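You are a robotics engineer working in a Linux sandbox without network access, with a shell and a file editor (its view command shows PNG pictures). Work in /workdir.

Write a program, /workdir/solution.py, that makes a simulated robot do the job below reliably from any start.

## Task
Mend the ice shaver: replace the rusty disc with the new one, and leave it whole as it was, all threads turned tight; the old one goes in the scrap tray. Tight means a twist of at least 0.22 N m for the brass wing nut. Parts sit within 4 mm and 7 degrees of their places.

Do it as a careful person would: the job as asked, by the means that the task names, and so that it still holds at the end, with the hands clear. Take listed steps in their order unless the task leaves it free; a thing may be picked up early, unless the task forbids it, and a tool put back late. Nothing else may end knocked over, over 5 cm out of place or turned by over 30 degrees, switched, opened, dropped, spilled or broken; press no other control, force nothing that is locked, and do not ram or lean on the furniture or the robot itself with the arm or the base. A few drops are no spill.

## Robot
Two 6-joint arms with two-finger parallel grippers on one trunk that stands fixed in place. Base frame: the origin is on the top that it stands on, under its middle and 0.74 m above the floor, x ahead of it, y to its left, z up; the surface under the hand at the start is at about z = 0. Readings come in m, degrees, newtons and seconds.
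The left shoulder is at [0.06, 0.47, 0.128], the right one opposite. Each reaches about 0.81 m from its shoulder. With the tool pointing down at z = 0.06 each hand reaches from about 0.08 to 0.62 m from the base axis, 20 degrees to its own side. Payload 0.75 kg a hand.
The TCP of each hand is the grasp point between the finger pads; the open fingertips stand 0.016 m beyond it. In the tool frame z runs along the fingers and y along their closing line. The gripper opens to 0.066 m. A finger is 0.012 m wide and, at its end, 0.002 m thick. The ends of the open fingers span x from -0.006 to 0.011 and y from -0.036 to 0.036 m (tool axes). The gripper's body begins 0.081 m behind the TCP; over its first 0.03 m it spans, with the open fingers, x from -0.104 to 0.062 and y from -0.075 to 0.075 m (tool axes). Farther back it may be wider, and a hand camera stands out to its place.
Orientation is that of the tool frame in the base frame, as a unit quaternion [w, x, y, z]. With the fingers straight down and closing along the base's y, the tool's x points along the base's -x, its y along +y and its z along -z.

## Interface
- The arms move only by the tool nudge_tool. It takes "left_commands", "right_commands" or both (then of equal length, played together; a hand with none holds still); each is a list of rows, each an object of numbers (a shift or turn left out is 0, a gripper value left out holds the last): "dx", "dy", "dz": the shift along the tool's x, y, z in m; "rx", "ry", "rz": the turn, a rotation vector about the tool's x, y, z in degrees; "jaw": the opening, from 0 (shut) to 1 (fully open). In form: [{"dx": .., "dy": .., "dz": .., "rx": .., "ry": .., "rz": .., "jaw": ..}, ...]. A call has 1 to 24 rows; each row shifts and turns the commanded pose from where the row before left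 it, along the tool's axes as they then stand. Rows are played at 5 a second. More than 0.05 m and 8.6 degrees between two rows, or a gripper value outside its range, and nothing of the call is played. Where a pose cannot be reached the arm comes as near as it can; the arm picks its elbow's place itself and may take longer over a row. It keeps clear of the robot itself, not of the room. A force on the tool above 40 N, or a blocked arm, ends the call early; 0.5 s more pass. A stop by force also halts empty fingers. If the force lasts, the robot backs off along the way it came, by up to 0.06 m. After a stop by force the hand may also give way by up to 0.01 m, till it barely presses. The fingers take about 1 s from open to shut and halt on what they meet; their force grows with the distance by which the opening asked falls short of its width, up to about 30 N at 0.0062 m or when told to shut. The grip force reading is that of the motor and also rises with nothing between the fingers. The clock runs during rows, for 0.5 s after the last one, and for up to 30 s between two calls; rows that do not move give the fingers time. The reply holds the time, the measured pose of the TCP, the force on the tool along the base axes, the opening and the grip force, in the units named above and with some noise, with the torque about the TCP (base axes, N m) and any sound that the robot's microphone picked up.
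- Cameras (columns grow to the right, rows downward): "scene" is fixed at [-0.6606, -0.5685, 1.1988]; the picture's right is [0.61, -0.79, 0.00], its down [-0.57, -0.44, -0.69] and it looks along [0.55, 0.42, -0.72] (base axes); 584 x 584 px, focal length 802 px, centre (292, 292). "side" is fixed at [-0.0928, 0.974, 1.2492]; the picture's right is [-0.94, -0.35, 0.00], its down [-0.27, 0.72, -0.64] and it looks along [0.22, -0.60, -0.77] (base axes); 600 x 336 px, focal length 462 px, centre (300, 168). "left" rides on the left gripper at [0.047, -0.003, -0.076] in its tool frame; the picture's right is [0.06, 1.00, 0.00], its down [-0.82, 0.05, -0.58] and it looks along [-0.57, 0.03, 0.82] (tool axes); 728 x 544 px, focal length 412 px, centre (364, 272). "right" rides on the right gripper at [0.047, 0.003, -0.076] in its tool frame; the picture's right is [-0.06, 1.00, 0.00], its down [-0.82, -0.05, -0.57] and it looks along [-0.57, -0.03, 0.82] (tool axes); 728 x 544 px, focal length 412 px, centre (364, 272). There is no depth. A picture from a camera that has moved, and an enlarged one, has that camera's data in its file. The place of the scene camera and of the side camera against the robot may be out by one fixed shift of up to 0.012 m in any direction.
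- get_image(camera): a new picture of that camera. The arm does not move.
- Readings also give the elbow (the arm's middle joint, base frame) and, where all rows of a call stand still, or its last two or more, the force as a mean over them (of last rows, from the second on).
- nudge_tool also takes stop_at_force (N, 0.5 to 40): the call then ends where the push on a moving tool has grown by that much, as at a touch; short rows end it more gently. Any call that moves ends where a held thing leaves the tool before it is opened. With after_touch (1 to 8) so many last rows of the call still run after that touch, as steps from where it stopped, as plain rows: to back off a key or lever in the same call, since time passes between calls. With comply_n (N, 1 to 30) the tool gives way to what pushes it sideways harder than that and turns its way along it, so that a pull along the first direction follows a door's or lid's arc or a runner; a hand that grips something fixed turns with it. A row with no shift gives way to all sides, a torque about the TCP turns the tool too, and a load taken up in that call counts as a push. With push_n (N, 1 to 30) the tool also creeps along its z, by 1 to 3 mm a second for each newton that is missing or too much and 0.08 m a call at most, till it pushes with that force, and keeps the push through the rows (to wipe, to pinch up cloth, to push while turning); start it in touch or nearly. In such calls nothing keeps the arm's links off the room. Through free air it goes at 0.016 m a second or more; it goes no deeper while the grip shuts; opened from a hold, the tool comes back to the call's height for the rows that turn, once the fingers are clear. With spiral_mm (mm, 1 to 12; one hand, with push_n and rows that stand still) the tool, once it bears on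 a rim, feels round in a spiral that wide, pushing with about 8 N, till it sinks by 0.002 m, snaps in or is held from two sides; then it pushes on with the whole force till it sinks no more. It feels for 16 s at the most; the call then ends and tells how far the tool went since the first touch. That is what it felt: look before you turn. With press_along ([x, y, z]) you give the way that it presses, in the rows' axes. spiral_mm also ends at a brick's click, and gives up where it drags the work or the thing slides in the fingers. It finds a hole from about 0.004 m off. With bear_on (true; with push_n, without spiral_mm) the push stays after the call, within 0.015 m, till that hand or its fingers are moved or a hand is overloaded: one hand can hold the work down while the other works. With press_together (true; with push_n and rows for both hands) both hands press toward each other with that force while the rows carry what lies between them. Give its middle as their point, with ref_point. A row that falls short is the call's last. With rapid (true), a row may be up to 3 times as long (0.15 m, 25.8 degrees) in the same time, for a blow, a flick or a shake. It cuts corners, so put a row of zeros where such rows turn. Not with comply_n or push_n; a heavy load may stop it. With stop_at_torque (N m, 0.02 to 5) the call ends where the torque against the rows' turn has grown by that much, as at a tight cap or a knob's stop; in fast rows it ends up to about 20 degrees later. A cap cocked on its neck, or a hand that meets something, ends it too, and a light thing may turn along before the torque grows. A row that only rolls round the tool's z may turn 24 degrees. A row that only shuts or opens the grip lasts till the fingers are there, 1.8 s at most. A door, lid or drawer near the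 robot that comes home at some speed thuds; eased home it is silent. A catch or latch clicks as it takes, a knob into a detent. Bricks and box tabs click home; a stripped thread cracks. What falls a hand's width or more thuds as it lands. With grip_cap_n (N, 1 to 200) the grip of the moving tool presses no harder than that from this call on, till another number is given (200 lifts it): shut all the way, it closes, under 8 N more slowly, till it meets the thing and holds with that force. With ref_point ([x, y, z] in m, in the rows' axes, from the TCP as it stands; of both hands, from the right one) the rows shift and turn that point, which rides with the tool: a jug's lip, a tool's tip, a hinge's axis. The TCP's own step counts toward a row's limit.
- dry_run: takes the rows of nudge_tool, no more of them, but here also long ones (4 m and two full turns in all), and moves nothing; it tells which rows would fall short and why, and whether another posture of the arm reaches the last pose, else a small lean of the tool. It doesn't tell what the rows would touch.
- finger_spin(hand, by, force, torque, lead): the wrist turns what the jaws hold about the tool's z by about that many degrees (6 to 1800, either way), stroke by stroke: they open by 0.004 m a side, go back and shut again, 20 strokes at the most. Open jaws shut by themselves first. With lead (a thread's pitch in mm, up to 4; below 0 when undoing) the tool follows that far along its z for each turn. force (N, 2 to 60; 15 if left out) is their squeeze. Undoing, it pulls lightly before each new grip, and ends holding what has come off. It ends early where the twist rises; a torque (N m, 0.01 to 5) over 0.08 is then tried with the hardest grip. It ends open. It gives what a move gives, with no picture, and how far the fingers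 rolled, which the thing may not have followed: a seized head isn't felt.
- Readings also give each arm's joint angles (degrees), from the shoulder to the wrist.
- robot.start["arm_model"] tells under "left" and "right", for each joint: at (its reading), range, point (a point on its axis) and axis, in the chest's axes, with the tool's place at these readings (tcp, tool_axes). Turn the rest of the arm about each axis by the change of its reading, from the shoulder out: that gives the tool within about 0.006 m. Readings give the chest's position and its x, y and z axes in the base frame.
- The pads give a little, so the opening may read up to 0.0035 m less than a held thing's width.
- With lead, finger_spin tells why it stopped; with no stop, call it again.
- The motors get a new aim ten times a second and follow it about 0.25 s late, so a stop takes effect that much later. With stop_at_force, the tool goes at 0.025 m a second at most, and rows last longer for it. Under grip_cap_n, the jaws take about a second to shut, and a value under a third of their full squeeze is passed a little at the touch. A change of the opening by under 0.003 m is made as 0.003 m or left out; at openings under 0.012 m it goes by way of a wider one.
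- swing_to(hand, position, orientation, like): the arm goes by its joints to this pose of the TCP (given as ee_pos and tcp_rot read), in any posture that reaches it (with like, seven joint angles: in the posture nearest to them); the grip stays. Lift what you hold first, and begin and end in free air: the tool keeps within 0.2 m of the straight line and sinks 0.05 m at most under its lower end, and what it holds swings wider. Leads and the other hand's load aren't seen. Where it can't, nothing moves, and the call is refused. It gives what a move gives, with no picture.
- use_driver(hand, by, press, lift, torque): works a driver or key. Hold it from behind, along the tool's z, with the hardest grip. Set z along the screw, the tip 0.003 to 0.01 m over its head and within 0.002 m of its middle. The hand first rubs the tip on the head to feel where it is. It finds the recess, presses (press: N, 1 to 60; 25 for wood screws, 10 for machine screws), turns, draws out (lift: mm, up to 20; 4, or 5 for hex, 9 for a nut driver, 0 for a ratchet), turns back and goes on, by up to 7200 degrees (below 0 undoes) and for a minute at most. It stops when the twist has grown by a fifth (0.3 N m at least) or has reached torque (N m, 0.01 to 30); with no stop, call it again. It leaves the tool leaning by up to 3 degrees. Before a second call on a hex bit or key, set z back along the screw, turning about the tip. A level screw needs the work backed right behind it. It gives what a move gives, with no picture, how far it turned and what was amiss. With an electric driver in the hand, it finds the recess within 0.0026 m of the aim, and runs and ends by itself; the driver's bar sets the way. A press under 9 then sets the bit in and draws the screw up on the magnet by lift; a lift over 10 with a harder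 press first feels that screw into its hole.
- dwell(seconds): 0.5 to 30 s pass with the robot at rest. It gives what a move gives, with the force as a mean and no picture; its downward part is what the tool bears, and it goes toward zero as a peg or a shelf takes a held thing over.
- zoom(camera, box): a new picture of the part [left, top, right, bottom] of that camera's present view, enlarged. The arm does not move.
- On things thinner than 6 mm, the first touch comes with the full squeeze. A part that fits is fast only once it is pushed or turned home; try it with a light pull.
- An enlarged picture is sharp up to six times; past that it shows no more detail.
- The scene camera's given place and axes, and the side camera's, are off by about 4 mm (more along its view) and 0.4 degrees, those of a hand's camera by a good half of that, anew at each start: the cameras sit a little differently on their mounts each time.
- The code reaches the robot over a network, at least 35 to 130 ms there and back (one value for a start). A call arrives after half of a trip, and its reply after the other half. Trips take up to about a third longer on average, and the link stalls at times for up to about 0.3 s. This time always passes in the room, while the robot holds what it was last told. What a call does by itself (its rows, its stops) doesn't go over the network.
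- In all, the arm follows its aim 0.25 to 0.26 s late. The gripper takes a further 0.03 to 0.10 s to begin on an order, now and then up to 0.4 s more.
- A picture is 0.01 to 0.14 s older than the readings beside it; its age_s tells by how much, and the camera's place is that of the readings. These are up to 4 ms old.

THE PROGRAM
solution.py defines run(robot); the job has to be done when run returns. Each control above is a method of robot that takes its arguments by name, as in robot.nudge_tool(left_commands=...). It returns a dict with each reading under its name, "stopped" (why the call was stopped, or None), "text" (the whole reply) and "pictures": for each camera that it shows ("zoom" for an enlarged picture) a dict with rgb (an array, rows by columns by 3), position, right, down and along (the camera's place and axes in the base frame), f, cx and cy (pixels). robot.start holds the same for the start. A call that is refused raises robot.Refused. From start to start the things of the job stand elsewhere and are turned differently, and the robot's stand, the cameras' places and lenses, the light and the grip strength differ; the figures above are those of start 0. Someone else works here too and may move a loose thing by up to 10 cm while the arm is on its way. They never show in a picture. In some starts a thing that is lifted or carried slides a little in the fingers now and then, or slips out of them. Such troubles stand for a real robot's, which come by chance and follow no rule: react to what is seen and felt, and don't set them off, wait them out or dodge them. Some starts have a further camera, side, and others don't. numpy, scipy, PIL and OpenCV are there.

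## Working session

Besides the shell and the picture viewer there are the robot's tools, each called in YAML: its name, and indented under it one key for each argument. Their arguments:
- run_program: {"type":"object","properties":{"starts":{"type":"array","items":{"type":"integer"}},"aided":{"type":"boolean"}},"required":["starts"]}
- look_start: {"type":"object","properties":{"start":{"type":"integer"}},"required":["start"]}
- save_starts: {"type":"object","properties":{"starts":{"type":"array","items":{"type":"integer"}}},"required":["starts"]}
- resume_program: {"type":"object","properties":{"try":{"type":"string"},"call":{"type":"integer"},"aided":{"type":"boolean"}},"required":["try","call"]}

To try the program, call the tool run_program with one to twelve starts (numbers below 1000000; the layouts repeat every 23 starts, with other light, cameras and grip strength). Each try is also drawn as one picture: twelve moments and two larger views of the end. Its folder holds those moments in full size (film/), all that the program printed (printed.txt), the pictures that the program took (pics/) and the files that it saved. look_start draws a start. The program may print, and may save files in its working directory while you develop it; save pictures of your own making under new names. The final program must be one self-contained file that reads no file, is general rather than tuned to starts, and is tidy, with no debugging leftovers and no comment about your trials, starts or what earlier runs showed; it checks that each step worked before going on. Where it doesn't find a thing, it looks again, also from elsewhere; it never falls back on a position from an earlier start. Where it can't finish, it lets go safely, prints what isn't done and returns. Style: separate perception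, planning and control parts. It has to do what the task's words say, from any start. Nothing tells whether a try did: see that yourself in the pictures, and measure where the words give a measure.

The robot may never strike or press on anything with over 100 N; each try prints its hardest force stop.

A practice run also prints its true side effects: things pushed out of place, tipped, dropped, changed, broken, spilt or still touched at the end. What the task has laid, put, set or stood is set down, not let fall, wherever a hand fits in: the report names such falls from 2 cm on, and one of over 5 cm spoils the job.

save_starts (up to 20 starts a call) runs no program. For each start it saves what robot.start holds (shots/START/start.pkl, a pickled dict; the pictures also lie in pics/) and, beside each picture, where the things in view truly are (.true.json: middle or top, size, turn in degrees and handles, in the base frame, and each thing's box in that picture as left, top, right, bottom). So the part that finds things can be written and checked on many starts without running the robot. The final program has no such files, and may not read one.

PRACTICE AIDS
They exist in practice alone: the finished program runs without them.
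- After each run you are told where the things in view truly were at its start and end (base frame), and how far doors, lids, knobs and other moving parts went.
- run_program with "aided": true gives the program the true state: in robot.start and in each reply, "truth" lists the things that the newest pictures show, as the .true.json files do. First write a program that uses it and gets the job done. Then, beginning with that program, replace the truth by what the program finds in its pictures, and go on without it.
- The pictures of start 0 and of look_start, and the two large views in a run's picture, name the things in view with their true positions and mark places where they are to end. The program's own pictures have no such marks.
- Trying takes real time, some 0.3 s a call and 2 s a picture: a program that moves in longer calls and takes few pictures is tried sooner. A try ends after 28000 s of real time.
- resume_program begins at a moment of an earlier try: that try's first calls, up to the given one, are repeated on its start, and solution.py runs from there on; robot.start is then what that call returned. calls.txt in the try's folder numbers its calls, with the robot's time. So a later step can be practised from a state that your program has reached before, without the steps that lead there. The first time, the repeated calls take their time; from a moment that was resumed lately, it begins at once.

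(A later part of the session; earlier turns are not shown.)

```bash
cd /workdir && ./lg 022_start7 455 500 330; echo; ./lg 022_start9 480 510 330; echo; ./lg 022_start8 640 680 300
```

```text
  [ 458   661] travel r (145.6 -103.5 113.9 h-60.0 t0.2) 5 calls miss [-0.9 -0.3 -1.2  0.1  0.2 -0.1] 0.2s
  [ 459   661] locate r rusty disc True (145.6 -102.3 0.7 y30.2 t0.2) true(144 -101 0 y30 t0) err(1.6 -1.2 0.3 y0) | disc 0.89/292 0.2s
  [ 461   664] travel r (147.0 -104.8 54.2 h-59.8 t0.2) 2 calls miss [-1.2  0.4  1.7  0.1  0.1  0.2] 0.1s
  [ 462   664] locate r rusty disc True (145.4 -102.4 0.5 y30.1 t0.3) true(144 -101 0 y30 t0) err(1.4 -1.4 0.1 y0) | disc 0.95/360 0.2s
  [ 464   666] settle 2 [-0.4 -0.3  0.6 -0.3  0.2  0.2]
  [ 467   668] feel_to True (146.7 -106.1 26.1 h-59.9 t0.5) F[ 1.3  1.7  4.0] lagz [-0.2 -1.4 -0.1] Fz [ 3.6  4.1  4.0] xy [ 0.2  1.2]
  [ 468   669] settle 1 [-0.1  0.3 -0.2  0.2 -0.1  0.0]
  [ 469   670] jaws 15.2 (147.2 -104.8 24.0 h-59.9 t0.6) F[ 0.0 -1.4  0.8]
  [ 471   672] check_load r rusty disc  (145.1 -104.6 40.6 y30.0 t1.7) true(144 -103 38 y30 t1) err(1.2 -1.3 0.2 y0) grip (0.0 -3.1 23.5 h-90.1 t0.2) | disc 0.85/363 0.2s
  [ 476   689] travel r (80.3 -366.6 63.5 h90.1 t0.2) 5 calls miss [-0.1  0.8 -2.0 -0.3 -0.1  0.2] 0.3s
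  [ 477   689] locate r scrap tray True (80.6 -370.6 1.8 y0.2 t0.1) true(80 -370 0 y0 t0) err(0.6 -0.6 1.8 y0) grip (0.0 -3.1 23.5 h-90.1 t0.2) | tray 0.78/123 0.2s
  [ 478   689] check_load r rusty disc  (80.4 -370.4 42.1 y180.0 t0.4) true(80 -370 38 y-180 t0) err(0.4 -0.5 2.7 y-0) grip (0.0 -3.2 23.4 h-90.0 t0.1) | disc 0.86/362 0.2s
  [ 479   690] settle 1 [-1.0 -0.2  0.9 -0.1  0.3 -0.2]
  [ 481   692] settle 1 [ 0.1  0.4 -0.0  0.2  0.2  0.1]
  [ 487   697] feel_to False (81.6 -365.8 26.9 h89.9 t0.5) F[-4.6 -7.8 36.7] lagz [-0.1 -0.7 -2.8 -3.5 -4.0 -5.9] Fz [  4.1   4.3  18.1  20.9  20.3  36.7] xy [-1.0 -1.6]
  [ 490   700] locate r rusty disc False (81.7 -368.8 3.5 y179.9 t0.4) true(73 -369 4 y179 t0) err(8.6 0.1 -0.9 y1) | disc 0.15/27 0.3s
    the rusty disc is not where it was
  [ 497   706] feel_to True (83.3 -364.3 114.1 h89.0 t1.5) F[ 1.0  0.9 -7.2] lagz [-0.9 -0.7 -0.6 -0.1  0.5] Fz [-7.7 -7.9 -7.7 -6.4 -7.2] xy [ 2.0 -0.4]
  [ 499   709] travel l (51.3 160.8 328.7 h-70.0 t0.0) 2 calls miss [ 0.2  0.1 -0.4  0.1  0.1  0.2] 0.1s

  [ 481   671] settle 5 [-0.1  0.3  0.0  0.3 -0.1  0.2]
  [ 482   672] jaws 15.1 (148.3 -107.4 24.3 h-60.4 t0.3) F[ 0.8  3.9  1.3]
  [ 484   674] check_load r rusty disc  (145.8 -107.1 42.8 y29.8 t1.4) true(145 -106 41 y30 t1) err(0.9 -0.9 -0.6 y-0) grip (0.0 -2.9 23.6 h-90.3 t0.1) | disc 0.84/364 0.2s
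  [ 489   691] travel r (81.3 -368.6 63.6 h89.8 t0.1) 5 calls miss [-0.3 -1.8  0.2 -0.1  0.2 -0.3] 0.3s
  [ 490   691] locate r scrap tray True (81.1 -370.1 0.4 y0.1 t0.2) true(80 -370 0 y0 t0) err(1.1 -0.1 0.4 y0) grip (0.0 -2.9 23.6 h-90.3 t0.1) | tray 0.82/117 0.2s
  [ 491   691] check_load r rusty disc  (81.8 -369.6 39.9 y-179.6 t0.3) true(81 -368 37 y-180 t0) err(0.8 -1.6 2.5 y0) grip (0.1 -2.9 23.5 h-90.2 t0.1) | disc 0.89/368 0.2s
  [ 492   693] settle 1 [-0.5 -0.8 -0.8 -0.1  0.3  0.3]
  [ 494   695] settle 1 [ 1.2  0.6 -0.9  0.2 -0.0  0.2]
  [ 500   700] feel_to False (81.8 -366.2 26.7 h90.0 t1.2) F[-1.1 -1.6 22.7] lagz [ 0.4  0.4 -1.4 -3.4 -4.5 -5.2] Fz [  1.5   2.2   6.3  17.2  18.9  22.7] xy [-0.7 -1.0]
  [ 503   703] locate r rusty disc False (82.1 -368.7 3.1 y-179.8 t1.2) true(75 -368 4 y-180 t0) err(7.0 -0.9 -1.3 y0) | disc 0.38/325 0.3s
    the rusty disc is not where it was
  [ 510   709] feel_to True (84.1 -370.8 113.2 h91.0 t2.0) F[ 1.6  1.4 -6.6] lagz [ 0.8 -1.2 -0.6 -0.2  0.4] Fz [-6.4 -5.4 -4.8 -6.0 -6.6] xy [ 0.7  2.3]

  [ 641   864] settle 2 [-1.1  0.3 -0.3  0.2  0.1  0.3]
  [ 645   867] feel_to True (245.6 365.8 50.3 h-90.0 t0.1) F[ 0.7 -0.5  3.8] lagz [ 0.1  0.6  0.6  0.1] Fz [ 3.9  4.2  3.9  3.8] xy [ 0.0  0.6]
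  [ 652   873] settle 7 [-0.2  0.3 -0.6  0.1  0.3  0.2]
  [ 653   874] jaws 1.8 (246.0 366.0 49.2 h-90.4 t0.3) F[ 0.2  0.5  0.1]
  [ 654   877] STOPPED stopped in row 6 (left hand): the held thing left the tool; the commanded pose is now the measured one | time_s: 876.8 / left_ee_pos: [0.3751, 0.4157, 0.1025] / left_tcp_rot: [0.015, 0.702, 0.712, -0.01] / left_force: [-2.2, 0.3, -1.8] / left_wrist_torque: [-0.09, -0.24, 0.02]
    stopped in row 6 (left hand): the held thing left the tool; the commanded pose is now the measured one
  [ 659   881] feel_to True (252.0 361.6 144.4 h-90.9 t2.3) F[ 1.8  0.4 -5.6] lagz [-2.6 -1.9 -1.4 -2.2] Fz [-4.9 -5.6 -5.6 -5.6] xy [-5.1  3.6]
  [ 663   890] travel l (48.6 -3.4 164.8 h-90.2 t0.3) 4 calls miss [-0.4 -0.5  0.2 -0.4  0.1  0.2] 0.2s
  [ 665   890] measure l ice drum FAIL (0.8 1.0 113.5 y-0.3 t0.5) true(193 370 0 y-1 t0) err(-192.3 -369.1 113.4 y1) grip (48.6 -3.4 50.8 h-90.2 t0.3) dT [ 0.2 -0.1 -0.2  0.0 -0.1 -0.1] dW [-0.7  0.1 -0.1] | 0.65 0.32 0.32 0.33 0.35 /480 1.4s
    the ice drum is not seen at the shaver
  [ 671   897] feel_to True (50.9 -4.1 204.6 h-90.6 t0.9) F[ 0.3  0.0 -4.6] lagz [-0.9  0.1  0.8 -0.5 -1.2] Fz [-5.6 -4.4 -4.5 -4.9 -4.6] xy [-0.9  1.7]
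  [ 673   900] travel l (48.6 -3.4 164.8 h-90.2 t0.3) 2 calls miss [ 1.0 -0.1 -0.0 -0.0 -0.1  0.1] 0.1s
  [ 675   900] measure l ice drum FAIL (-1.3 0.1 114.1 y-0.1 t0.1) true(193 370 0 y-1 t0) err(-194.3 -370.0 114.0 y1) grip (48.6 -3.4 50.8 h-90.2 t0.3) dT [-0.2 -0.1 -0.0  0.0  0.0 -0.1] dW [-0.3  0.1  0.1] | 0.64 0.33 0.34 0.32 0.34 /482 1.5s
    the ice drum is not seen at the shaver
```

```bash
cd /workdir && for s in 0 1 13 21; do echo "#### $s"; grep -h "feel_to" runs/022_start$s/printed.txt | sed -e 's/F\[[^]]*\]//' -e 's/xy .*//' | cut -c1-230 ; done | head -150
```

```text
#### 0
  [  77   139] feel_to True (-0.4 -3.8 213.0 h-90.0 t1.1)  lagz [ 1.5  1.2  1.6  2.2] Fz [ 3.9  5.0  4.9  4.6] 
  [  93   159] feel_to False (-139.6 99.7 27.2 h-89.7 t0.7)  lagz [-0.3 -0.5 -1.0 -3.2 -5.3] Fz [  4.2   2.2   9.2  18.8  26.1] 
  [ 105   174] feel_to True (0.4 -77.1 183.3 h-90.1 t0.7)  lagz [ 2.5  1.8  0.9] Fz [ 3.5  4.1  3.8] 
  [ 227   337] feel_to False (124.7 79.0 19.4 h-90.2 t0.9)  lagz [-0.6 -0.8 -0.3 -2.3 -3.7] Fz [  4.3   4.1   4.4  10.4  16.6] 
  [ 241   352] feel_to True (-0.2 78.7 182.6 h-89.9 t1.6)  lagz [ 0.7  1.3  1.0] Fz [ 4.8  4.0  4.3] 
  [ 317   468] feel_to False (149.9 31.9 20.3 h-61.1 t1.9)  lagz [ 0.0 -0.3 -0.4 -1.8 -3.9] Fz [  4.2   3.5   4.4   9.9  14.9] 
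  [ 332   484] feel_to True (0.3 -1.6 172.4 h-90.0 t0.4)  lagz [ 1.0  0.7  0.7] Fz [ 4.2  4.0  4.9] 
  [ 353   512] feel_to False (-86.5 185.5 20.7 h-30.1 t0.6)  lagz [ 0.6  0.4  0.6 -1.4 -2.6 -3.5] Fz [  1.9   1.5   3.7  16.3  20.8  24.6] 
  [ 367   531] feel_to True (-0.5 -2.7 205.7 h-91.3 t0.1)  lagz [ 0.0 -1.0 -0.4] Fz [ 4.2  4.6  4.0] 
  [ 385   555] feel_to False (150.3 328.9 110.2 h-90.0 t0.4)  lagz [ 0.1 -0.4  0.0 -2.1 -4.4] Fz [  3.7   3.1   4.9  10.3  21.5] 
  [ 398   570] feel_to True (48.7 -2.6 138.4 h-90.0 t0.3)  lagz [-0.1 -1.4 -0.6] Fz [ 4.9  5.3  4.3] 
  [ 421   597] feel_to False (243.1 -12.3 50.0 h-150.0 t0.7)  lagz [ 2.6 -0.4 -0.5 -1.8 -4.2] Fz [ 3.3 -1.9  0.7  9.3 10.6] 
  [ 435   616] feel_to True (0.1 -3.7 108.5 h-90.1 t0.2)  lagz [ 0.4 -0.1 -0.9] Fz [ 5.0  5.1  4.6] 
  [ 459   642] feel_to False (150.6 -104.0 22.8 h-60.1 t0.2)  lagz [ 1.1  0.7 -1.4 -1.2 -3.3 -5.5] Fz [-2.0  1.3 -1.0  6.1  7.4  8.9] 
  [ 482   683] feel_to True (152.6 -105.7 25.8 h-59.7 t0.2)  lagz [-0.1  0.4  0.3  0.3] Fz [ 4.1  4.8  3.4  4.4] 
  [ 503   713] feel_to False (82.1 -365.8 29.0 h90.1 t0.3)  lagz [-0.9 -0.8 -1.5 -3.7] Fz [  3.0   1.6   9.1  17.1] 
  [ 521   739] feel_to True (82.3 168.0 25.5 h-89.7 t0.2)  lagz [-0.1 -0.3  0.2] Fz [ 4.6  5.1  5.4] 
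  [ 550   766] feel_to False (-0.1 -4.0 105.0 h-89.8 t0.5)  lagz [ 0.7  0.7 -0.6 -1.6 -1.3 -1.5 -0.8 -0.8 -2.1 -4.0] Fz [-0.3  2.5  0.6  2.0  1.6  1.6  2.7  2.5  5.5 12.6] 
  [ 571   791] feel_to True (244.1 -13.7 113.9 h-150.1 t0.3)  lagz [ 0.7 -0.4  0.1  0.4  3.2] Fz [-5.7 -7.5 -6.7 -5.6 -4.4] 
  [ 582   804] feel_to True (279.2 -30.9 53.7 h-97.5 t0.3)  lagz [-0.5  0.1 -2.8] Fz [ 4.6  4.1  1.5] 
  [ 608   829] feel_to False (47.5 -2.7 134.6 h-89.9 t0.3)  lagz [ 0.7 -0.7 -0.3  0.9  1.5 -0.1 -1.9 -3.8] Fz [  1.8   2.2   3.2   1.6   2.0   4.3  11.0  15.2] 
  [ 626   849] feel_to True (150.4 328.3 113.9 h-89.5 t0.3)  lagz [-1.0 -0.2 -0.8] Fz [ 5.3  5.3  5.6] 
  [ 658   880] feel_to True (0.2 -3.6 229.8 h-89.9 t0.2)  lagz [ 0.2  1.5  1.1  0.6  0.6  2.0  0.3  0.9  2.2 -0.4  1.8] Fz [ 2.9  3.4  3.3  3.2  3.2  3.2  4.1  2.7  3.9  2.1  3.4] 
  [ 682   899] feel_to False (0.2 -3.5 203.7 h-89.8 t0.6)  lagz [ 0.6  1.2  0.5  1.9  1.3  0.1  2.0  1.6 -0.0  2.7  2.0  2.0  0.6 -0.2 -2.1 -4.0] Fz [ 3.9  1.9 -7.3  2.2  3.4  1.3  3.5  2.1  3.1  2.8 -6.0  2.3 -3.6  7.6 10.1 15.7]
  [ 701   921] feel_to True (-86.0 186.9 24.6 h-29.9 t0.2)  lagz [-0.1 -0.7 -0.4] Fz [ 6.1  4.6  6.0] 
  [ 734   954] feel_to True (0.2 -0.9 207.2 h-90.0 t0.3)  lagz [ 0.7  1.7  0.2 -0.4  1.2  0.2  0.1  0.4 -0.2 -0.1 -0.2  1.0  0.6  0.7] Fz [ 1.6 -2.8 -0.4  1.0 -3.5  0.2  0.3  0.4  1.3  0.8  1.1 -0.2 -0.2  0.7] 
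  [ 760   974] feel_to False (-0.6 -3.1 181.0 h-90.0 t0.8)  lagz [-0.1  0.2  1.4  0.5  1.1  0.3  1.5  0.1  0.7  0.4  1.9  0.8  0.4 -0.3 -2.0 -4.0] Fz [ 0.9  1.1  0.8 -0.4 -2.3 -0.8  1.6  0.7 -1.0 -0.2  0.7 -1.1  0.1  4.7  6.8  9.8
  [ 779   993] feel_to True (150.4 31.5 20.8 h-83.4 t0.1)  lagz [-0.0  0.5  0.6] Fz [ 5.5  4.4  4.3] 
  [ 811  1030] feel_to False (0.6 78.9 187.7 h45.1 t0.3)  lagz [-0.3  1.6 -0.1 -0.3 -1.6 -3.0 -4.3] Fz [-0.6  4.1 -1.8  6.9 14.9 14.1 17.1] 
  [ 915  1165] feel_to True (124.7 79.4 21.0 h67.8 t0.3)  lagz [ 0.7  0.8  1.2] Fz [ 5.4  4.4  4.3] 
  [ 944  1194] feel_to False (-0.3 -78.2 188.7 h44.9 t0.6)  lagz [ 0.9 -0.5 -1.9 -3.4 -4.8] Fz [  2.0   6.4  12.6   4.1  14.7] 
  [1087  1359] feel_to True (-137.4 100.6 30.4 h-89.6 t0.1)  lagz [ 1.2  1.1 -0.3  0.2] Fz [ 3.3  5.5  4.4  4.5] 
  [1112  1384] feel_to True (0.2 -1.9 225.9 h-93.3 t2.7)  lagz [-0.9 -0.4 -0.2  0.1 -0.3] Fz [ 4.3  3.5  4.2  3.8  3.6] 
  [1127  1395] feel_to False (0.3 -3.3 217.3 h-89.8 t3.6)  lagz [-0.2  1.0  1.6  0.2 -1.1 -2.9 -4.8] Fz [ 1.3  3.8  4.3 -3.4  8.3 13.9 15.1] 
#### 1
  [  78   137] feel_to True (-0.3 -4.1 214.3 h-90.1 t1.2)  lagz [ 0.9  1.1 -1.2  0.7] Fz [ 4.8  5.1  4.0  4.2] 
  [  96   157] feel_to False (141.4 67.8 26.7 h-89.8 t0.6)  lagz [-1.0 -1.2 -2.6 -4.7] Fz [  3.7   4.1   8.5  11.9] 
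  [ 110   173] feel_to True (0.7 -77.6 184.3 h-89.3 t0.6)  lagz [ 0.8  1.1 -0.2] Fz [ 4.6  3.7  4.3] 
  [ 209   299] feel_to False (-134.4 70.9 19.0 h-90.7 t1.2)  lagz [-0.3 -1.0 -2.8 -4.3] Fz [  4.6   4.2  16.1  18.8] 
  [ 223   314] feel_to True (-0.0 78.1 180.7 h-90.1 t0.8)  lagz [-0.4  2.5 -0.0  2.8] Fz [ 3.9  5.2  3.8  5.1] 
  [ 297   421] feel_to False (-98.3 130.2 16.5 h-90.6 t0.5)  lagz [-0.3  0.1 -1.2 -3.0 -4.3] Fz [  4.7   4.6  15.9  20.7  22.5] 
  [ 310   437] feel_to True (0.2 -1.8 171.9 h-90.0 t0.4)  lagz [ 0.0  1.5  1.1] Fz [ 4.7  4.7  4.2] 
  [ 335   466] feel_to False (92.2 199.2 20.7 h-120.2 t0.7)  lagz [ 0.3 -0.3  0.5 -1.4 -3.2] Fz [ 0.5 -1.6  6.4  5.9 22.9] 
  [ 350   483] feel_to True (0.3 -3.4 205.0 h-89.2 t0.3)  lagz [ 0.2 -2.1 -2.1  0.6] Fz [ 2.4  4.5  4.3  5.3] 
  [ 367   505] feel_to False (-156.7 139.3 111.7 h-60.0 t0.0)  lagz [ 0.3 -0.3 -1.8 -4.4] Fz [ 2.8 -1.0 13.9 20.0] 
  [ 381   521] feel_to True (47.8 -1.9 137.9 h-90.2 t0.2)  lagz [ 0.2 -0.1  0.1] Fz [ 4.3  4.2  4.3] 
  [ 402   546] feel_to False (191.4 453.2 48.7 h-90.6 t0.6)  lagz [ 0.0  0.4 -0.0 -2.1 -4.5] Fz [  4.9   4.2   6.6  13.2  19.3] 
  [ 417   565] feel_to True (0.4 -2.9 107.5 h-90.0 t0.2)  lagz [ 0.1  0.3  0.2] Fz [ 4.8  4.6  5.2] 
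  [ 434   584] feel_to False (142.0 -110.2 23.4 h-60.1 t0.1)  lagz [-0.4 -0.8 -0.6 -3.1 -5.5] Fz [ 2.7  0.3  2.8  2.3  7.5] 
  [ 456   624] feel_to True (144.3 -113.8 26.8 h-60.0 t0.3)  lagz [-0.8 -0.7 -0.6] Fz [ 3.0  3.1  4.1] 
  [ 475   652] feel_to False (82.0 -364.5 29.9 h89.3 t0.4)  lagz [ 0.7 -0.7 -2.9 -3.6 -4.9] Fz [  3.3  12.0  17.7  20.3  20.7] 
  [ 493   678] feel_to True (-12.1 211.6 26.3 h-108.5 t0.1)  lagz [ 0.8  0.6 -0.3] Fz [ 4.2  4.9  4.5] 
  [ 533   714] feel_to False (-1.0 -2.9 111.8 h-92.8 t0.1)  lagz [-0.1 -0.8 -0.6 -0.8 -1.3 -0.8 -0.8 -0.6 -2.3 -4.2] Fz [-1.4  1.8  3.4  3.4  0.4  2.1  0.9  4.7 11.4 13.4] 
  [ 553   737] feel_to True (192.1 452.1 118.8 h-90.3 t0.4)  lagz [-1.1 -1.5 -0.5 -1.2] Fz [-8.0 -7.3 -7.3 -6.6] 
  [ 572   754] feel_to True (182.5 369.0 51.1 h-89.6 t0.4)  lagz [-0.4 -0.5 -0.5 -0.5] Fz [ 5.8  4.9  5.0  4.2] 
  [ 596   780] feel_to False (48.1 -6.2 145.9 h-90.1 t0.3)  lagz [ 1.0  0.2  0.1  0.1  0.3 -0.5 -2.3 -4.1] Fz [ 1.6  3.8  4.2  4.4 -0.5  5.5 14.1 15.9] 
  [ 615   800] feel_to True (-156.4 141.2 113.9 h-58.7 t0.5)  lagz [ 0.6  2.2  0.4] Fz [ 4.0  3.0  4.7] 
  [ 648   831] feel_to True (-0.0 -3.1 230.3 h-89.7 t0.2)  lagz [-1.1  0.0  0.8 -0.1 -1.0 -0.4 -0.5 -0.8  0.7  0.5  0.4] Fz [ 1.9  4.1  2.6  3.3  3.5  3.0  2.5  3.5  3.0  2.3 -0.2] 
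  [ 675   850] feel_to False (0.2 -4.5 202.8 h-90.0 t1.2)  lagz [-0.3 -0.7 -0.5 -1.0 -0.9 -0.9 -2.2 -0.1 -1.0  0.1 -0.9  0.2 -0.2  1.0 -0.8 -2.2 -4.1] Fz [  2.8   3.4   2.2   3.3   2.6   1.9   3.4   2.0   2.6   2.9   2.1   2.5   2
  [ 693   870] feel_to True (92.1 200.6 22.6 h-120.4 t0.5)  lagz [ 0.4 -0.1  0.2] Fz [ 4.6  5.4  4.9] 
  [ 728   903] feel_to True (-0.9 -0.5 199.3 h-90.0 t0.2)  lagz [ 1.0 -0.9 -0.7 -1.0 -0.6 -1.2 -1.7 -1.0 -1.4 -0.9 -0.7  0.3 -1.4 -1.2] Fz [ 0.5 -2.0 -1.1  1.3  0.2  0.9  0.7  0.7  1.4  1.0  0.8  1.4 -3.5  1.0] 
  [ 751   920] feel_to False (-0.1 -2.8 171.2 h-90.2 t0.6)  lagz [ 1.6  0.1  1.7  0.2  0.2  0.3  0.4  1.1 -0.4  1.2 -0.4  0.7 -0.2 -0.1 -2.0 -4.0] Fz [ 0.7 -7.4  0.4 -6.7  0.4  0.3  1.3  0.0 -1.1  1.4 -5.9  0.5 -5.6  6.6  9.5 12.1
  [ 770   939] feel_to True (-96.6 131.2 21.9 h-112.6 t0.0)  lagz [ 0.4 -0.1 -0.6 -0.4] Fz [ 4.3  5.1  5.1  5.7] 
  [ 808   988] feel_to False (-98.0 128.9 23.2 h-90.8 t4.7)  lagz [-0.8 -0.7 -1.8 -3.9] Fz [  5.1   4.0   7.6  17.6] 
  [ 817   996] feel_to True (-97.0 126.3 111.0 h-90.8 t5.1)  lagz [ 0.1  0.1 -0.4 -0.1 -0.2] Fz [-6.3 -6.5 -6.8 -7.1 -5.6] 
  [ 827  1006] feel_to True (-96.9 129.5 21.5 h-95.3 t0.3)  lagz [-0.5 -0.1  0.1] Fz [ 4.5  5.4  4.3] 
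  [ 857  1039] feel_to False (-0.3 78.6 188.7 h45.1 t0.5)  lagz [ 0.2 -0.8 -0.2 -1.6 -2.9 -4.3] Fz [  4.6   3.8  10.8  13.9  17.1  18.0] 
  [ 969  1170] feel_to True (-133.0 70.7 20.6 h-113.2 t0.2)  lagz [-0.2  0.1  0.3] Fz [ 5.3  4.3  4.2] 
  [1002  1216] feel_to False (-121.5 83.3 20.5 h-88.0 t5.4)  lagz [-0.1  0.0 -2.0 -4.1] Fz [  4.1   4.0  12.2  15.9] 
  [1011  1224] feel_to True (-122.3 81.6 109.8 h-89.1 t6.3)  lagz [-1.3 -3.0 -1.2 -2.2 -2.2] Fz [-6.8 -6.3 -6.6 -8.1 -6.7] 
  [1022  1235] feel_to True (-122.7 81.5 22.5 h-110.8 t0.3)  lagz [-0.6 -1.3 -0.7 -0.9] Fz [ 5.2  4.2  5.5  4.7] 
  [1042  1260] feel_to False (0.5 -77.4 192.7 h44.9 t0.4)  lagz [-1.3 -1.6 -3.1 -4.5] Fz [  1.9   2.0   7.8  14.5] 
  [1160  1399] feel_to True (140.9 69.0 30.6 h-89.4 t0.1)  lagz [-0.7 -1.2 -0.8] Fz [ 4.6  4.7  4.2] 
  [1190  1425] feel_to True (-0.6 -0.6 222.0 h-91.6 t0.3)  lagz [ 1.7  0.1  0.8  1.6 -0.2  0.4] Fz [ 4.5 -0.8  3.6  4.3 -0.1  4.4] 
  [1203  1434] feel_to False (0.5 -3.8 214.2 h-90.0 t0.8)  lagz [ 0.6  0.3 -0.1  0.4 -0.9 -2.9 -4.8] Fz [  3.1   3.9   4.7   3.6   9.4  13.1  16.4] 
#### 13
  [  75   138] feel_to True (-0.2 -3.9 216.6 h-90.1 t1.2)  lagz [ 0.6 -1.1 -1.4] Fz [ 3.8  4.8  3.7] 
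  [  94   159] feel_to False (144.5 114.1 27.3 h-90.0 t0.9)  lagz [-0.6 -0.4 -0.9 -3.3 -5.7] Fz [  2.9   3.8   8.1  13.2  17.8] 
  [ 107   174] feel_to True (0.7 -78.3 184.0 h-90.4 t1.0)  lagz [ 1.3  1.3  0.4] Fz [ 4.4  3.9  1.1] 
  [ 204   304] feel_to False (-108.0 116.6 19.7 h-90.4 t1.2)  lagz [ 0.0 -0.5 -2.6 -4.0] Fz [  4.3   7.2  17.9  19.6] 
  [ 217   319] feel_to True (0.3 77.1 183.1 h-90.6 t0.6)  lagz [ 1.8 -0.6  0.7] Fz [ 3.6  3.2  4.2] 
  [ 304   441] feel_to False (-144.8 68.3 18.9 h-90.4 t1.4)  lagz [-1.0 -0.6 -1.5 -2.9 -4.9] Fz [  0.2   4.0   3.1  13.8  19.8] 
  [ 317   456] feel_to True (-1.0 -2.9 172.6 h-89.8 t0.3)  lagz [-0.0 -0.1  0.6] Fz [ 4.6  4.4  5.1] 
  [ 340   485] feel_to False (20.9 187.8 19.4 h-150.0 t0.3)  lagz [ 0.3  0.0 -0.3 -2.0 -3.6] Fz [  1.5   1.0   2.3  16.9  25.7] 
  [ 355   504] feel_to True (0.2 -2.6 203.1 h-88.7 t0.4)  lagz [-0.0  2.1  1.7  2.4] Fz [ 3.7  2.1  4.3  4.2] 
  [ 372   527] feel_to False (167.3 270.2 109.0 h-89.9 t0.9)  lagz [ 0.7 -0.1 -0.3 -1.5 -3.4 -5.2] Fz [  2.7   1.4   1.9  11.6  17.5  22.1] 
  [ 387   544] feel_to True (47.3 -3.3 137.5 h-89.9 t0.1)  lagz [ 0.3 -0.7  1.2  0.3] Fz [ 4.1  1.9  1.4  4.3] 
  [ 405   565] feel_to False (-109.6 208.5 49.7 h-89.7 t0.6)  lagz [ 0.3  0.3 -1.0 -3.4] Fz [  4.3   4.4  15.4  28.7] 
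  [ 420   582] feel_to True (0.2 -3.8 109.4 h-90.3 t0.0)  lagz [-0.6 -1.1 -0.5 -1.9] Fz [ 3.9  4.5  3.9  4.5] 
  [ 440   605] feel_to False (22.9 -173.5 28.1 h-93.6 t0.2)  lagz [-1.3 -1.3 -1.4 -1.9 -4.2] Fz [  0.9   1.4   1.3   2.3  10.6] 
  [ 462   647] feel_to True (25.6 -174.9 26.1 h-74.3 t0.2)  lagz [-0.2 -0.2  0.6] Fz [ 4.4  3.9  3.3] 
  [ 486   682] feel_to False (81.6 -364.0 30.2 h102.3 t1.1)  lagz [ 0.4 -1.3 -3.3 -4.3 -4.8 -5.1 -5.6] Fz [  3.3   9.2  19.2  19.7  20.7  20.3  22.8] 
  [ 505   710] feel_to True (152.1 -14.5 27.1 h-154.3 t0.4)  lagz [-0.9 -0.5 -1.2] Fz [ 1.9  4.0  4.9] 
  [ 535   741] feel_to False (0.4 -3.9 106.3 h-89.8 t0.8)  lagz [-0.5 -0.6 -1.0 -0.8 -0.3 -0.9 -0.3 -0.8 -2.7 -4.5] Fz [  2.4   2.1   2.1   2.7   1.5   1.8   3.1   2.6  10.2   9.6] 
  [ 554   761] feel_to True (-108.1 209.2 50.8 h-89.5 t0.4)  lagz [-0.0 -0.2  0.6] Fz [ 3.7  4.5  4.2] 
  [ 585   791] feel_to False (47.2 -3.8 136.2 h-90.0 t0.4)  lagz [-0.5  0.4 -0.8 -1.8 -2.0 -1.5 -2.2 -4.0] Fz [  1.7   3.1   3.4   3.8   2.7   3.4   3.1  12.9] 
  [ 603   810] feel_to True (167.8 270.5 112.9 h-88.3 t0.3)  lagz [ 0.2 -0.2  0.3] Fz [ 4.6  4.4  5.6] 
  [ 633   840] feel_to True (-0.2 -3.7 238.3 h-90.1 t0.4)  lagz [ 1.6  1.1 -0.8  0.7 -0.5 -0.1 -0.1 -0.8 -1.3 -0.8 -1.5] Fz [ 3.3  3.6 -5.5  2.8  3.9  2.7  3.3  2.6  2.8  3.2  4.1] 
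  [ 655   856] feel_to False (-0.4 -4.1 209.0 h-89.8 t1.1)  lagz [ 1.0  0.3  0.4  0.6  0.9  0.4  0.7 -0.8 -0.1  1.1 -0.1 -0.7 -0.0 -0.1 -2.1 -4.1] Fz [ 2.3  2.6  2.8  2.2  1.7  3.0  3.2  0.5  2.0  3.4  2.6  2.6  1.8  6.6  4.5  5.3
  [ 675   880] feel_to True (20.7 188.7 23.6 h-149.7 t0.1)  lagz [-0.5 -0.4 -0.0  0.1] Fz [ 5.3  4.5  4.7  5.6] 
  [ 703   908] feel_to True (-1.0 -1.9 203.9 h-90.2 t1.6)  lagz [-0.9  0.8  0.3 -0.7 -0.5 -1.0 -1.1 -1.2 -1.8 -2.1 -1.8 -2.3 -1.8 -2.2] Fz [-0.2  0.2  0.3  0.9 -0.3 -0.3  0.2  0.5  0.6  0.5  0.4 -0.3  0.3  0.6] 
  [ 726   926] feel_to False (-0.1 -2.2 174.7 h-90.1 t1.8)  lagz [ 1.4 -0.4 -1.3 -0.3 -0.7 -1.2 -1.4 -1.0 -1.3 -1.4 -1.5 -1.8 -1.9 -0.9 -2.1 -4.0] Fz [-0.2 -7.3  0.8  0.7  0.1  0.7  0.0  0.3  1.1  1.3  0.7  0.7  0.7  0.5  6.1 10.6
  [ 745   946] feel_to True (-142.5 68.6 21.4 h-112.7 t0.2)  lagz [ 0.1  0.4  0.2] Fz [ 3.0  4.5  5.1] 
  [ 779   992] feel_to False (-155.1 69.1 19.9 h-89.9 t6.1)  lagz [ 0.1 -1.0 -3.0 -4.5] Fz [  3.9   9.6  15.5  19.3] 
  [ 787  1000] feel_to True (-154.7 68.9 102.2 h-90.5 t6.1)  lagz [ 0.9  1.2  0.7  1.2] Fz [-6.6 -5.4 -5.8 -5.1] 
  [ 797  1010] feel_to True (-156.5 68.4 21.0 h-112.1 t0.1)  lagz [ 0.0 -0.5  0.4] Fz [ 4.2  5.1  4.1] 
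  [ 824  1042] feel_to False (-1.1 77.7 187.2 h44.9 t0.6)  lagz [-0.8 -1.3 -0.3 -1.7 -3.0 -4.3] Fz [  2.3   3.0   9.5  13.5  14.3  15.6] 
  [ 931  1174] feel_to True (-107.4 117.3 22.1 h-113.8 t0.4)  lagz [ 0.2  0.4 -0.0] Fz [ 4.4  4.7  4.8] 
  [ 953  1202] feel_to False (-0.2 -78.1 188.9 h45.1 t0.2)  lagz [ 0.3 -0.3 -0.9 -2.3 -3.8] Fz [  2.5   2.4   7.5   7.7  10.3] 
  [1061  1336] feel_to True (144.6 114.9 31.1 h-89.8 t0.3)  lagz [-0.4  0.8 -0.8] Fz [ 3.7  4.2  4.5] 
  [1081  1356] feel_to True (0.0 -2.1 222.2 h-87.4 t0.4)  lagz [-0.2  0.4 -0.8 -1.1 -1.7  0.2] Fz [ 4.0  3.5  1.1  4.2  4.0  1.7] 
  [1094  1366] feel_to False (0.3 -3.4 213.8 h-90.0 t0.2)  lagz [-1.8 -1.3 -1.9  0.7 -0.9 -2.8 -4.6] Fz [  3.3   3.3   3.4   4.3   6.6   8.7  15.4] 
#### 21
  [  76   138] feel_to True (-0.3 -3.1 214.0 h-90.2 t1.1)  lagz [-0.6  1.7  0.8  1.1] Fz [ 3.4  3.6  3.5  4.1] 
  [  92   158] feel_to False (58.0 178.6 27.7 h-90.0 t0.5)  lagz [ 0.2  0.7  0.1 -2.1 -4.0] Fz [  4.0   4.8   9.3  19.3  27.6] 
  [ 107   176] feel_to True (-0.2 -78.9 184.1 h-90.1 t1.4)  lagz [-0.2 -1.0  0.1] Fz [ 3.4  3.1  3.6] 
  [ 210   314] feel_to False (142.5 58.5 18.6 h-90.3 t1.4)  lagz [ 0.4  0.4 -1.5 -3.6] Fz [  3.5   4.1   9.6  19.6] 
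  [ 223   328] feel_to True (-0.2 78.2 179.9 h-90.4 t1.3)  lagz [ 2.4 -0.0  3.7] Fz [ 4.3  3.2  3.4] 
  [ 323   460] feel_to False (-108.8 106.6 18.1 h-90.2 t1.0)  lagz [ 0.1 -0.3 -2.4 -4.0] Fz [  4.0   4.3  14.9  21.1] 
  [ 336   474] feel_to True (-2.2 -2.3 173.1 h-89.9 t0.4)  lagz [-0.0  0.2 -0.1] Fz [ 3.6  4.2  3.8] 
  [ 355   497] feel_to False (-180.0 117.8 19.9 h-89.9 t1.0)  lagz [-0.8 -1.1 -1.4 -3.8] Fz [  1.2   0.6   7.2  12.6] 
  [ 368   512] feel_to True (-0.7 -2.2 207.9 h-90.2 t0.3)  lagz [-0.4 -1.4 -2.5] Fz [ 3.4  3.4  3.7] 
  [ 386   540] feel_to False (145.2 503.4 109.9 h-90.0 t0.8)  lagz [ 0.6  0.8 -0.9 -3.2 -5.1] Fz [  3.3   2.1  10.0  19.8  24.1] 
  [ 400   559] feel_to True (48.2 -2.7 139.0 h-90.1 t0.3)  lagz [-0.5  0.7 -1.2] Fz [ 3.8  3.0  3.3] 
  [ 419   581] feel_to False (278.6 20.7 48.5 h-120.3 t0.4)  lagz [ 1.2  0.4 -0.6 -2.0 -4.1] Fz [  3.0   0.0   2.0   7.9  12.8] 
  [ 435   599] feel_to True (1.1 -2.9 108.2 h-90.5 t0.3)  lagz [-0.3 -0.1 -0.4 -0.6] Fz [ 4.7  3.1  4.9  3.5] 
  [ 454   619] feel_to False (154.3 -98.8 22.8 h-90.4 t0.5)  lagz [-0.3 -0.2 -0.1 -2.2 -4.5] Fz [ 2.5  1.3  3.6  8.0  9.5] 
  [ 476   660] feel_to True (156.0 -100.4 25.9 h-90.0 t0.1)  lagz [ 0.1 -0.7  0.1] Fz [ 5.0  3.4  3.8] 
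  [ 493   688] feel_to False (81.4 -365.8 28.8 h89.9 t0.3)  lagz [ 0.3 -1.5 -3.5] Fz [  3.0  11.8  22.5] 
  [ 511   714] feel_to True (-79.9 197.7 26.1 h-78.9 t0.6)  lagz [-0.3  0.5 -0.3] Fz [ 5.1  5.1  4.6] 
  [ 534   736] feel_to False (0.2 -4.0 105.8 h-90.0 t0.3)  lagz [ 1.3  0.3 -0.7 -0.7 -0.7 -0.7 -0.2 -0.5 -2.4 -4.3] Fz [-2.2 -0.6  2.0  2.3  2.5  2.0  1.3  4.2 11.3 11.6] 
  [ 554   758] feel_to True (279.0 20.5 50.8 h-120.1 t0.4)  lagz [-0.5  0.3  1.0  0.4] Fz [ 3.4  3.4  3.4  4.3] 
  [ 584   786] feel_to False (47.9 -2.4 133.9 h-90.3 t0.3)  lagz [ 2.0  0.6  2.3  0.5  1.5 -0.3 -2.1 -4.0] Fz [-0.2 -1.9  2.0 -3.1  5.3 -1.0 11.9 13.9] 
  [ 605   812] feel_to True (144.3 501.2 113.2 h-88.0 t0.6)  lagz [ 0.5  0.3 -0.1 -0.3] Fz [ 3.1  4.0  4.6  4.9] 
  [ 635   845] feel_to True (0.6 -3.7 234.1 h-90.3 t0.2)  lagz [-0.4 -1.1  0.6 -0.2 -1.4 -0.1 -0.3 -0.2 -0.1 -0.8 -1.2] Fz [ 0.0  2.9  2.7  2.3  3.7  3.3  2.9  2.9  2.4  2.6  2.3] 
  [ 658   861] feel_to False (0.3 -3.2 204.8 h-90.0 t1.2)  lagz [ 0.3  0.0 -0.8  1.0 -0.8 -0.2  0.1  2.0  0.0  0.8  2.5  0.7  1.9  0.0 -1.9 -3.8] Fz [ 1.6  0.5  2.2  3.0  2.4  2.7  2.1  1.2 -2.4  1.9  3.0  0.5  6.6 -1.3 11.0 15.3]
  [ 677   880] feel_to True (-180.0 118.5 23.0 h-89.7 t0.2)  lagz [ 1.4  0.6  0.8] Fz [ 3.0  4.6  4.3] 
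  [ 727   924] feel_to True (0.2 -2.4 198.7 h-90.1 t0.5)  lagz [ 0.8  1.6  0.5  2.1 -0.1  1.8  0.1  1.2  1.1  0.4  0.8 -0.1  0.5  0.4] Fz [-0.3 -1.5 -0.3 -0.9 -6.7  0.3 -6.8  0.1 -0.3 -0.2 -1.1 -1.2 -1.7  0.0] 
  [ 749   940] feel_to False (0.2 -1.8 172.1 h-90.0 t0.3)  lagz [ 0.4  1.2  1.3  1.2  1.2  0.5  1.8  1.1  2.3  0.3  0.6  0.6  1.3 -0.3 -2.3 -4.2] Fz [ 0.0 -1.0 -0.1 -0.8 -2.8 -0.7 -2.5 -2.3 -0.8 -6.1  0.2  0.2 -4.4  1.2  8.5 12.7]
  [ 767   958] feel_to True (-108.2 106.9 21.4 h-113.2 t0.4)  lagz [-0.7 -0.5  0.1] Fz [ 4.9  4.9  3.6] 
  [ 792   988] feel_to False (-1.3 77.0 188.1 h44.8 t0.1)  lagz [-0.1 -0.7 -2.1 -2.2 -3.5] Fz [  2.3   4.9   9.1  13.7  16.0] 
  [ 921  1135] feel_to True (141.8 60.0 21.8 h-112.7 t0.1)  lagz [-0.3 -0.1 -1.0] Fz [ 3.7  4.0  4.3] 
  [ 952  1184] feel_to False (117.1 82.8 18.7 h-89.0 t2.6)  lagz [ 1.4  1.0 -0.3 -2.5 -4.2] Fz [  3.6   4.2   9.7  20.5  21.2] 
  [ 961  1192] feel_to True (118.0 82.2 105.5 h-89.0 t2.9)  lagz [-0.1  0.3 -0.5  0.0 -0.2] Fz [-6.2 -6.4 -6.4 -6.3 -5.6] 
  [ 971  1201] feel_to True (117.7 83.6 21.1 h-88.4 t0.1)  lagz [-0.8 -0.6 -0.4] Fz [ 4.2  3.2  3.8] 
  [ 991  1228] feel_to False (0.4 -77.2 187.6 h44.9 t0.3)  lagz [-1.0  0.2 -1.1 -2.5 -4.0] Fz [ 2.6 -2.3  1.6  5.0  9.3] 
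  [1138  1438] feel_to True (58.4 178.9 31.5 h-90.1 t0.5)  lagz [-0.7 -1.0 -1.5] Fz [ 4.1  4.1  4.5] 
  [1163  1463] feel_to True (1.0 -1.4 220.3 h-90.5 t0.5)  lagz [ 1.1  0.4  0.2  0.8  1.7] Fz [ 3.7  4.0  2.9  3.3  3.5] 
  [1179  1474] feel_to False (0.4 -1.9 213.2 h-90.1 t0.3)  lagz [ 1.7 -0.0  0.5  1.3 -0.5 -2.4 -4.4] Fz [  2.3   1.5   3.1   3.1   6.8   9.7  16.2] 
```

```bash
cd /workdir && ./lg 022_start13 740 775 260; echo; ./lg 022_start1/ 765 800 260 2>/dev/null; echo;  ./lg 022_start21 915 945 260; grep -h "jaws [0-9]" runs/022_start*/printed.txt | awk '{for(i=1;i<=NF;i++) if($i=="jaws") print $(i+1)}' | sort -n | uniq -c | awk '{printf "%s:%s ", $2,$1}'; sed -n 650,657p runs/022_start8/calls.txt | cut -c1-400
```

```text
  [ 740   942] travel l (-144.1 69.1 49.6 h-112.6 t0.1) 2 calls miss [-1.0  1.3 -0.1 -0.1  0.4 -0.3] 0.1s
  [ 741   942] locate l left wing nut True (-144.2 69.0 0.2 y-22.8 t0.3) true(-144 69 0 y-23 t0) err(-0.2 -0.0 -0.6 y0) | lnut 0.94/103 0.2s
  [ 742   943] settle 1 [-1.1  0.1  0.3  0.2  0.4  0.0]
  [ 745   946] feel_to True (-142.5 68.6 21.4 h-112.7 t0.2) F[ 0.2 -1.0  5.1] lagz [ 0.1  0.4  0.2] Fz [ 3.0  4.5  5.1] xy [-1.6  0.4]
  [ 751   950] settle 6 [-0.3  0.3 -0.3 -0.0  0.1  0.0]
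  [ 752   952] jaws 15.8 (-143.7 67.9 20.1 h-112.9 t0.1) F[ 0.4 -0.6 -0.2]
  [ 754   954] check_load l left wing nut  (-143.7 68.0 50.4 y-27.7 t1.1) true(-143 68 50 y-28 t0) err(-0.5 -0.1 -0.4 y0) grip (-0.2 -0.6 20.2 h-85.2 t1.3) | lnut 0.89/119 0.2s
  [ 758   967] travel l (0.4 78.6 209.4 h45.0 t0.0) 4 calls miss [ 0.9 -0.4 -0.9  0.2 -0.3  0.2] 0.2s
  [ 760   967] measure l left wing nut  (-1.3 78.5 189.8 y130.0 t1.7) true(-1 78 190 y130 t0) err(-0.4 0.8 -0.0 y-0) grip (-0.3 -0.5 20.2 h-85.2 t1.6) dT [-0.3  0.1 -0.4  0.0 -0.2  0.1] dW [-0.1 -0.0 -0.0] | frame 0.86/445 bar 0.91/302 spind 0.78/88 drum 0.98/
  [ 765   972] settle 5 [-0.6  0.1  0.3  0.1  0.1 -0.1]
  [ 767   972] measure l left wing nut  (0.9 79.1 171.5 y103.7 t5.0) true(2 79 170 y109 t4) err(-0.2 -0.2 -0.3 y-5) grip (0.3 1.6 20.5 h-58.7 t5.2) dT [ 0.0 -0.0 -0.1 -0.0  0.0 -0.1] dW [-0.1  0.1  0.1] | 0.85 0.53 0.71 0.45 0.70 /135 1.0s
  [ 768   972] check_load l left wing nut  (0.7 79.4 171.5 y102.0 t6.3) true(2 79 170 y109 t4) err(-0.2 -0.2 -0.4 y-7) grip (0.6 1.6 20.5 h-57.0 t6.4) | lnut 0.60/96 0.2s
  [ 768   972] parking (-156.6 69.9 -1.3 y-33.0 t0.0) 0.2s
  [ 772   986] travel l (-155.2 70.9 69.2 h-90.0 t6.4) 4 calls miss [ 0.1  1.4 -1.3  0.1 -0.0 -0.3] 0.3s
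  [ 773   986] check_load l left wing nut  (-157.0 69.3 51.5 y-33.0 t0.6) true(-156 69 48 y-26 t7) err(-0.9 0.4 1.7 y-7) grip (1.3 1.0 19.0 h-56.7 t5.9) | lnut 0.64/96 0.2s
  [ 775   989] settle 1 [-1.1 -0.4  0.7 -0.1  0.2 -0.0]


  [ 916  1132] travel l (142.1 60.6 49.1 h-113.0 t0.0) 2 calls miss [ 0.4 -0.3  0.7  0.4  0.0 -0.3] 0.1s
  [ 917  1132] locate l right wing nut True (141.9 60.4 -0.7 y-22.7 t0.0) true(142 60 0 y157 t0) err(-0.1 0.4 -1.5 y0) | rnut 0.93/80 0.2s
  [ 918  1133] settle 1 [-0.3 -0.0  1.1  0.2  0.0  0.1]
  [ 921  1135] feel_to True (141.8 60.0 21.8 h-112.7 t0.1) F[ 0.6 -1.3  4.3] lagz [-0.3 -0.1 -1.0] Fz [ 3.7  4.0  4.3] xy [ 0.1  0.4]
  [ 922  1136] settle 1 [ 0.2  0.2 -0.8  0.0  0.1 -0.1]
  [ 923  1137] jaws 15.8 (140.9 60.6 19.6 h-112.5 t0.2) F[-1.2  3.6  0.8]
  [ 925  1139] check_load l right wing nut  (142.2 60.8 50.2 y-22.5 t1.0) true(142 60 51 y157 t0) err(0.1 0.7 -0.6 y1) grip (-0.0 -0.6 19.8 h-90.3 t0.7) | rnut 0.87/120 0.2s
  [ 930  1156] travel l (0.6 -77.5 209.0 h45.0 t0.0) 5 calls miss [ 0.2  1.1  2.8 -0.5  0.1 -0.3] 0.3s
  [ 932  1156] measure l right wing nut  (0.3 -79.3 186.6 y135.3 t0.2) true(0 -79 186 y-45 t1) err(0.3 -0.3 -0.2 y0) grip (-0.0 -0.7 19.7 h-90.2 t0.5) dT [ 0.3 -0.2  0.1 -0.2  0.3 -0.1] dW [-0.1  0.0  0.1] | frame 0.87/587 bar 0.89/246 spind 0.82/90 drum 0.98/
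  [ 936  1161] settle 4 [-0.3 -0.2 -0.7 -0.0  0.1 -0.2]
  [ 938  1161] measure l right wing nut  (-0.4 -78.3 173.0 y137.6 t1.4) true(0 -78 172 y-43 t1) err(-0.5 0.0 0.2 y1) grip (-0.2 -1.4 19.7 h-92.4 t1.4) dT [-0.0  0.3 -0.0  0.0  0.0 -0.0] dW [-0.0  0.0 -0.1] | frame 0.88/612 bar 0.89/223 spind 0.84/89 drum 0.97/
  [ 939  1161] check_load l right wing nut  (-0.2 -78.2 172.8 y137.7 t1.5) true(0 -78 172 y-43 t1) err(-0.4 0.1 0.0 y1) grip (-0.2 -1.4 19.8 h-92.4 t1.5) | rnut 0.79/119 0.2s
  [ 939  1161] parking (117.9 84.7 -0.6 y2.4 t0.0) 0.1s
  [ 944  1177] travel l (117.8 83.3 69.2 h-90.0 t1.5) 5 calls miss [-0.8 -0.1 -0.8 -0.3 -0.3  0.1] 0.3s
  [ 945  1177] check_load l right wing nut  (118.9 85.4 50.5 y1.5 t1.9) true(119 84 49 y-179 t2) err(-0.1 1.0 0.6 y0) grip (-0.3 -1.3 19.6 h-91.5 t2.5) | rnut 0.92/126 0.2s
1.8:9 1.9:2 2.2:1 7.4:8 7.5:3 14.6:34 14.7:80 14.8:69 14.9:32 15.0:1 15.1:5 15.2:9 15.3:2 15.4:3 15.6:2 15.7:7 15.8:35 15.9:15 16.0:1 26.5:3 26.6:6 26.7:3 27.6:3 27.7:6 27.8:2 27.9:1 650 871.3 s nudge_tool
651 872.1 s nudge_tool
652 873.0 s nudge_tool
653 874.4 s nudge_tool
654 876.8 s nudge_tool
655 877.6 s nudge_tool
656 878.4 s nudge_tool
657 879.2 s nudge_tool
```

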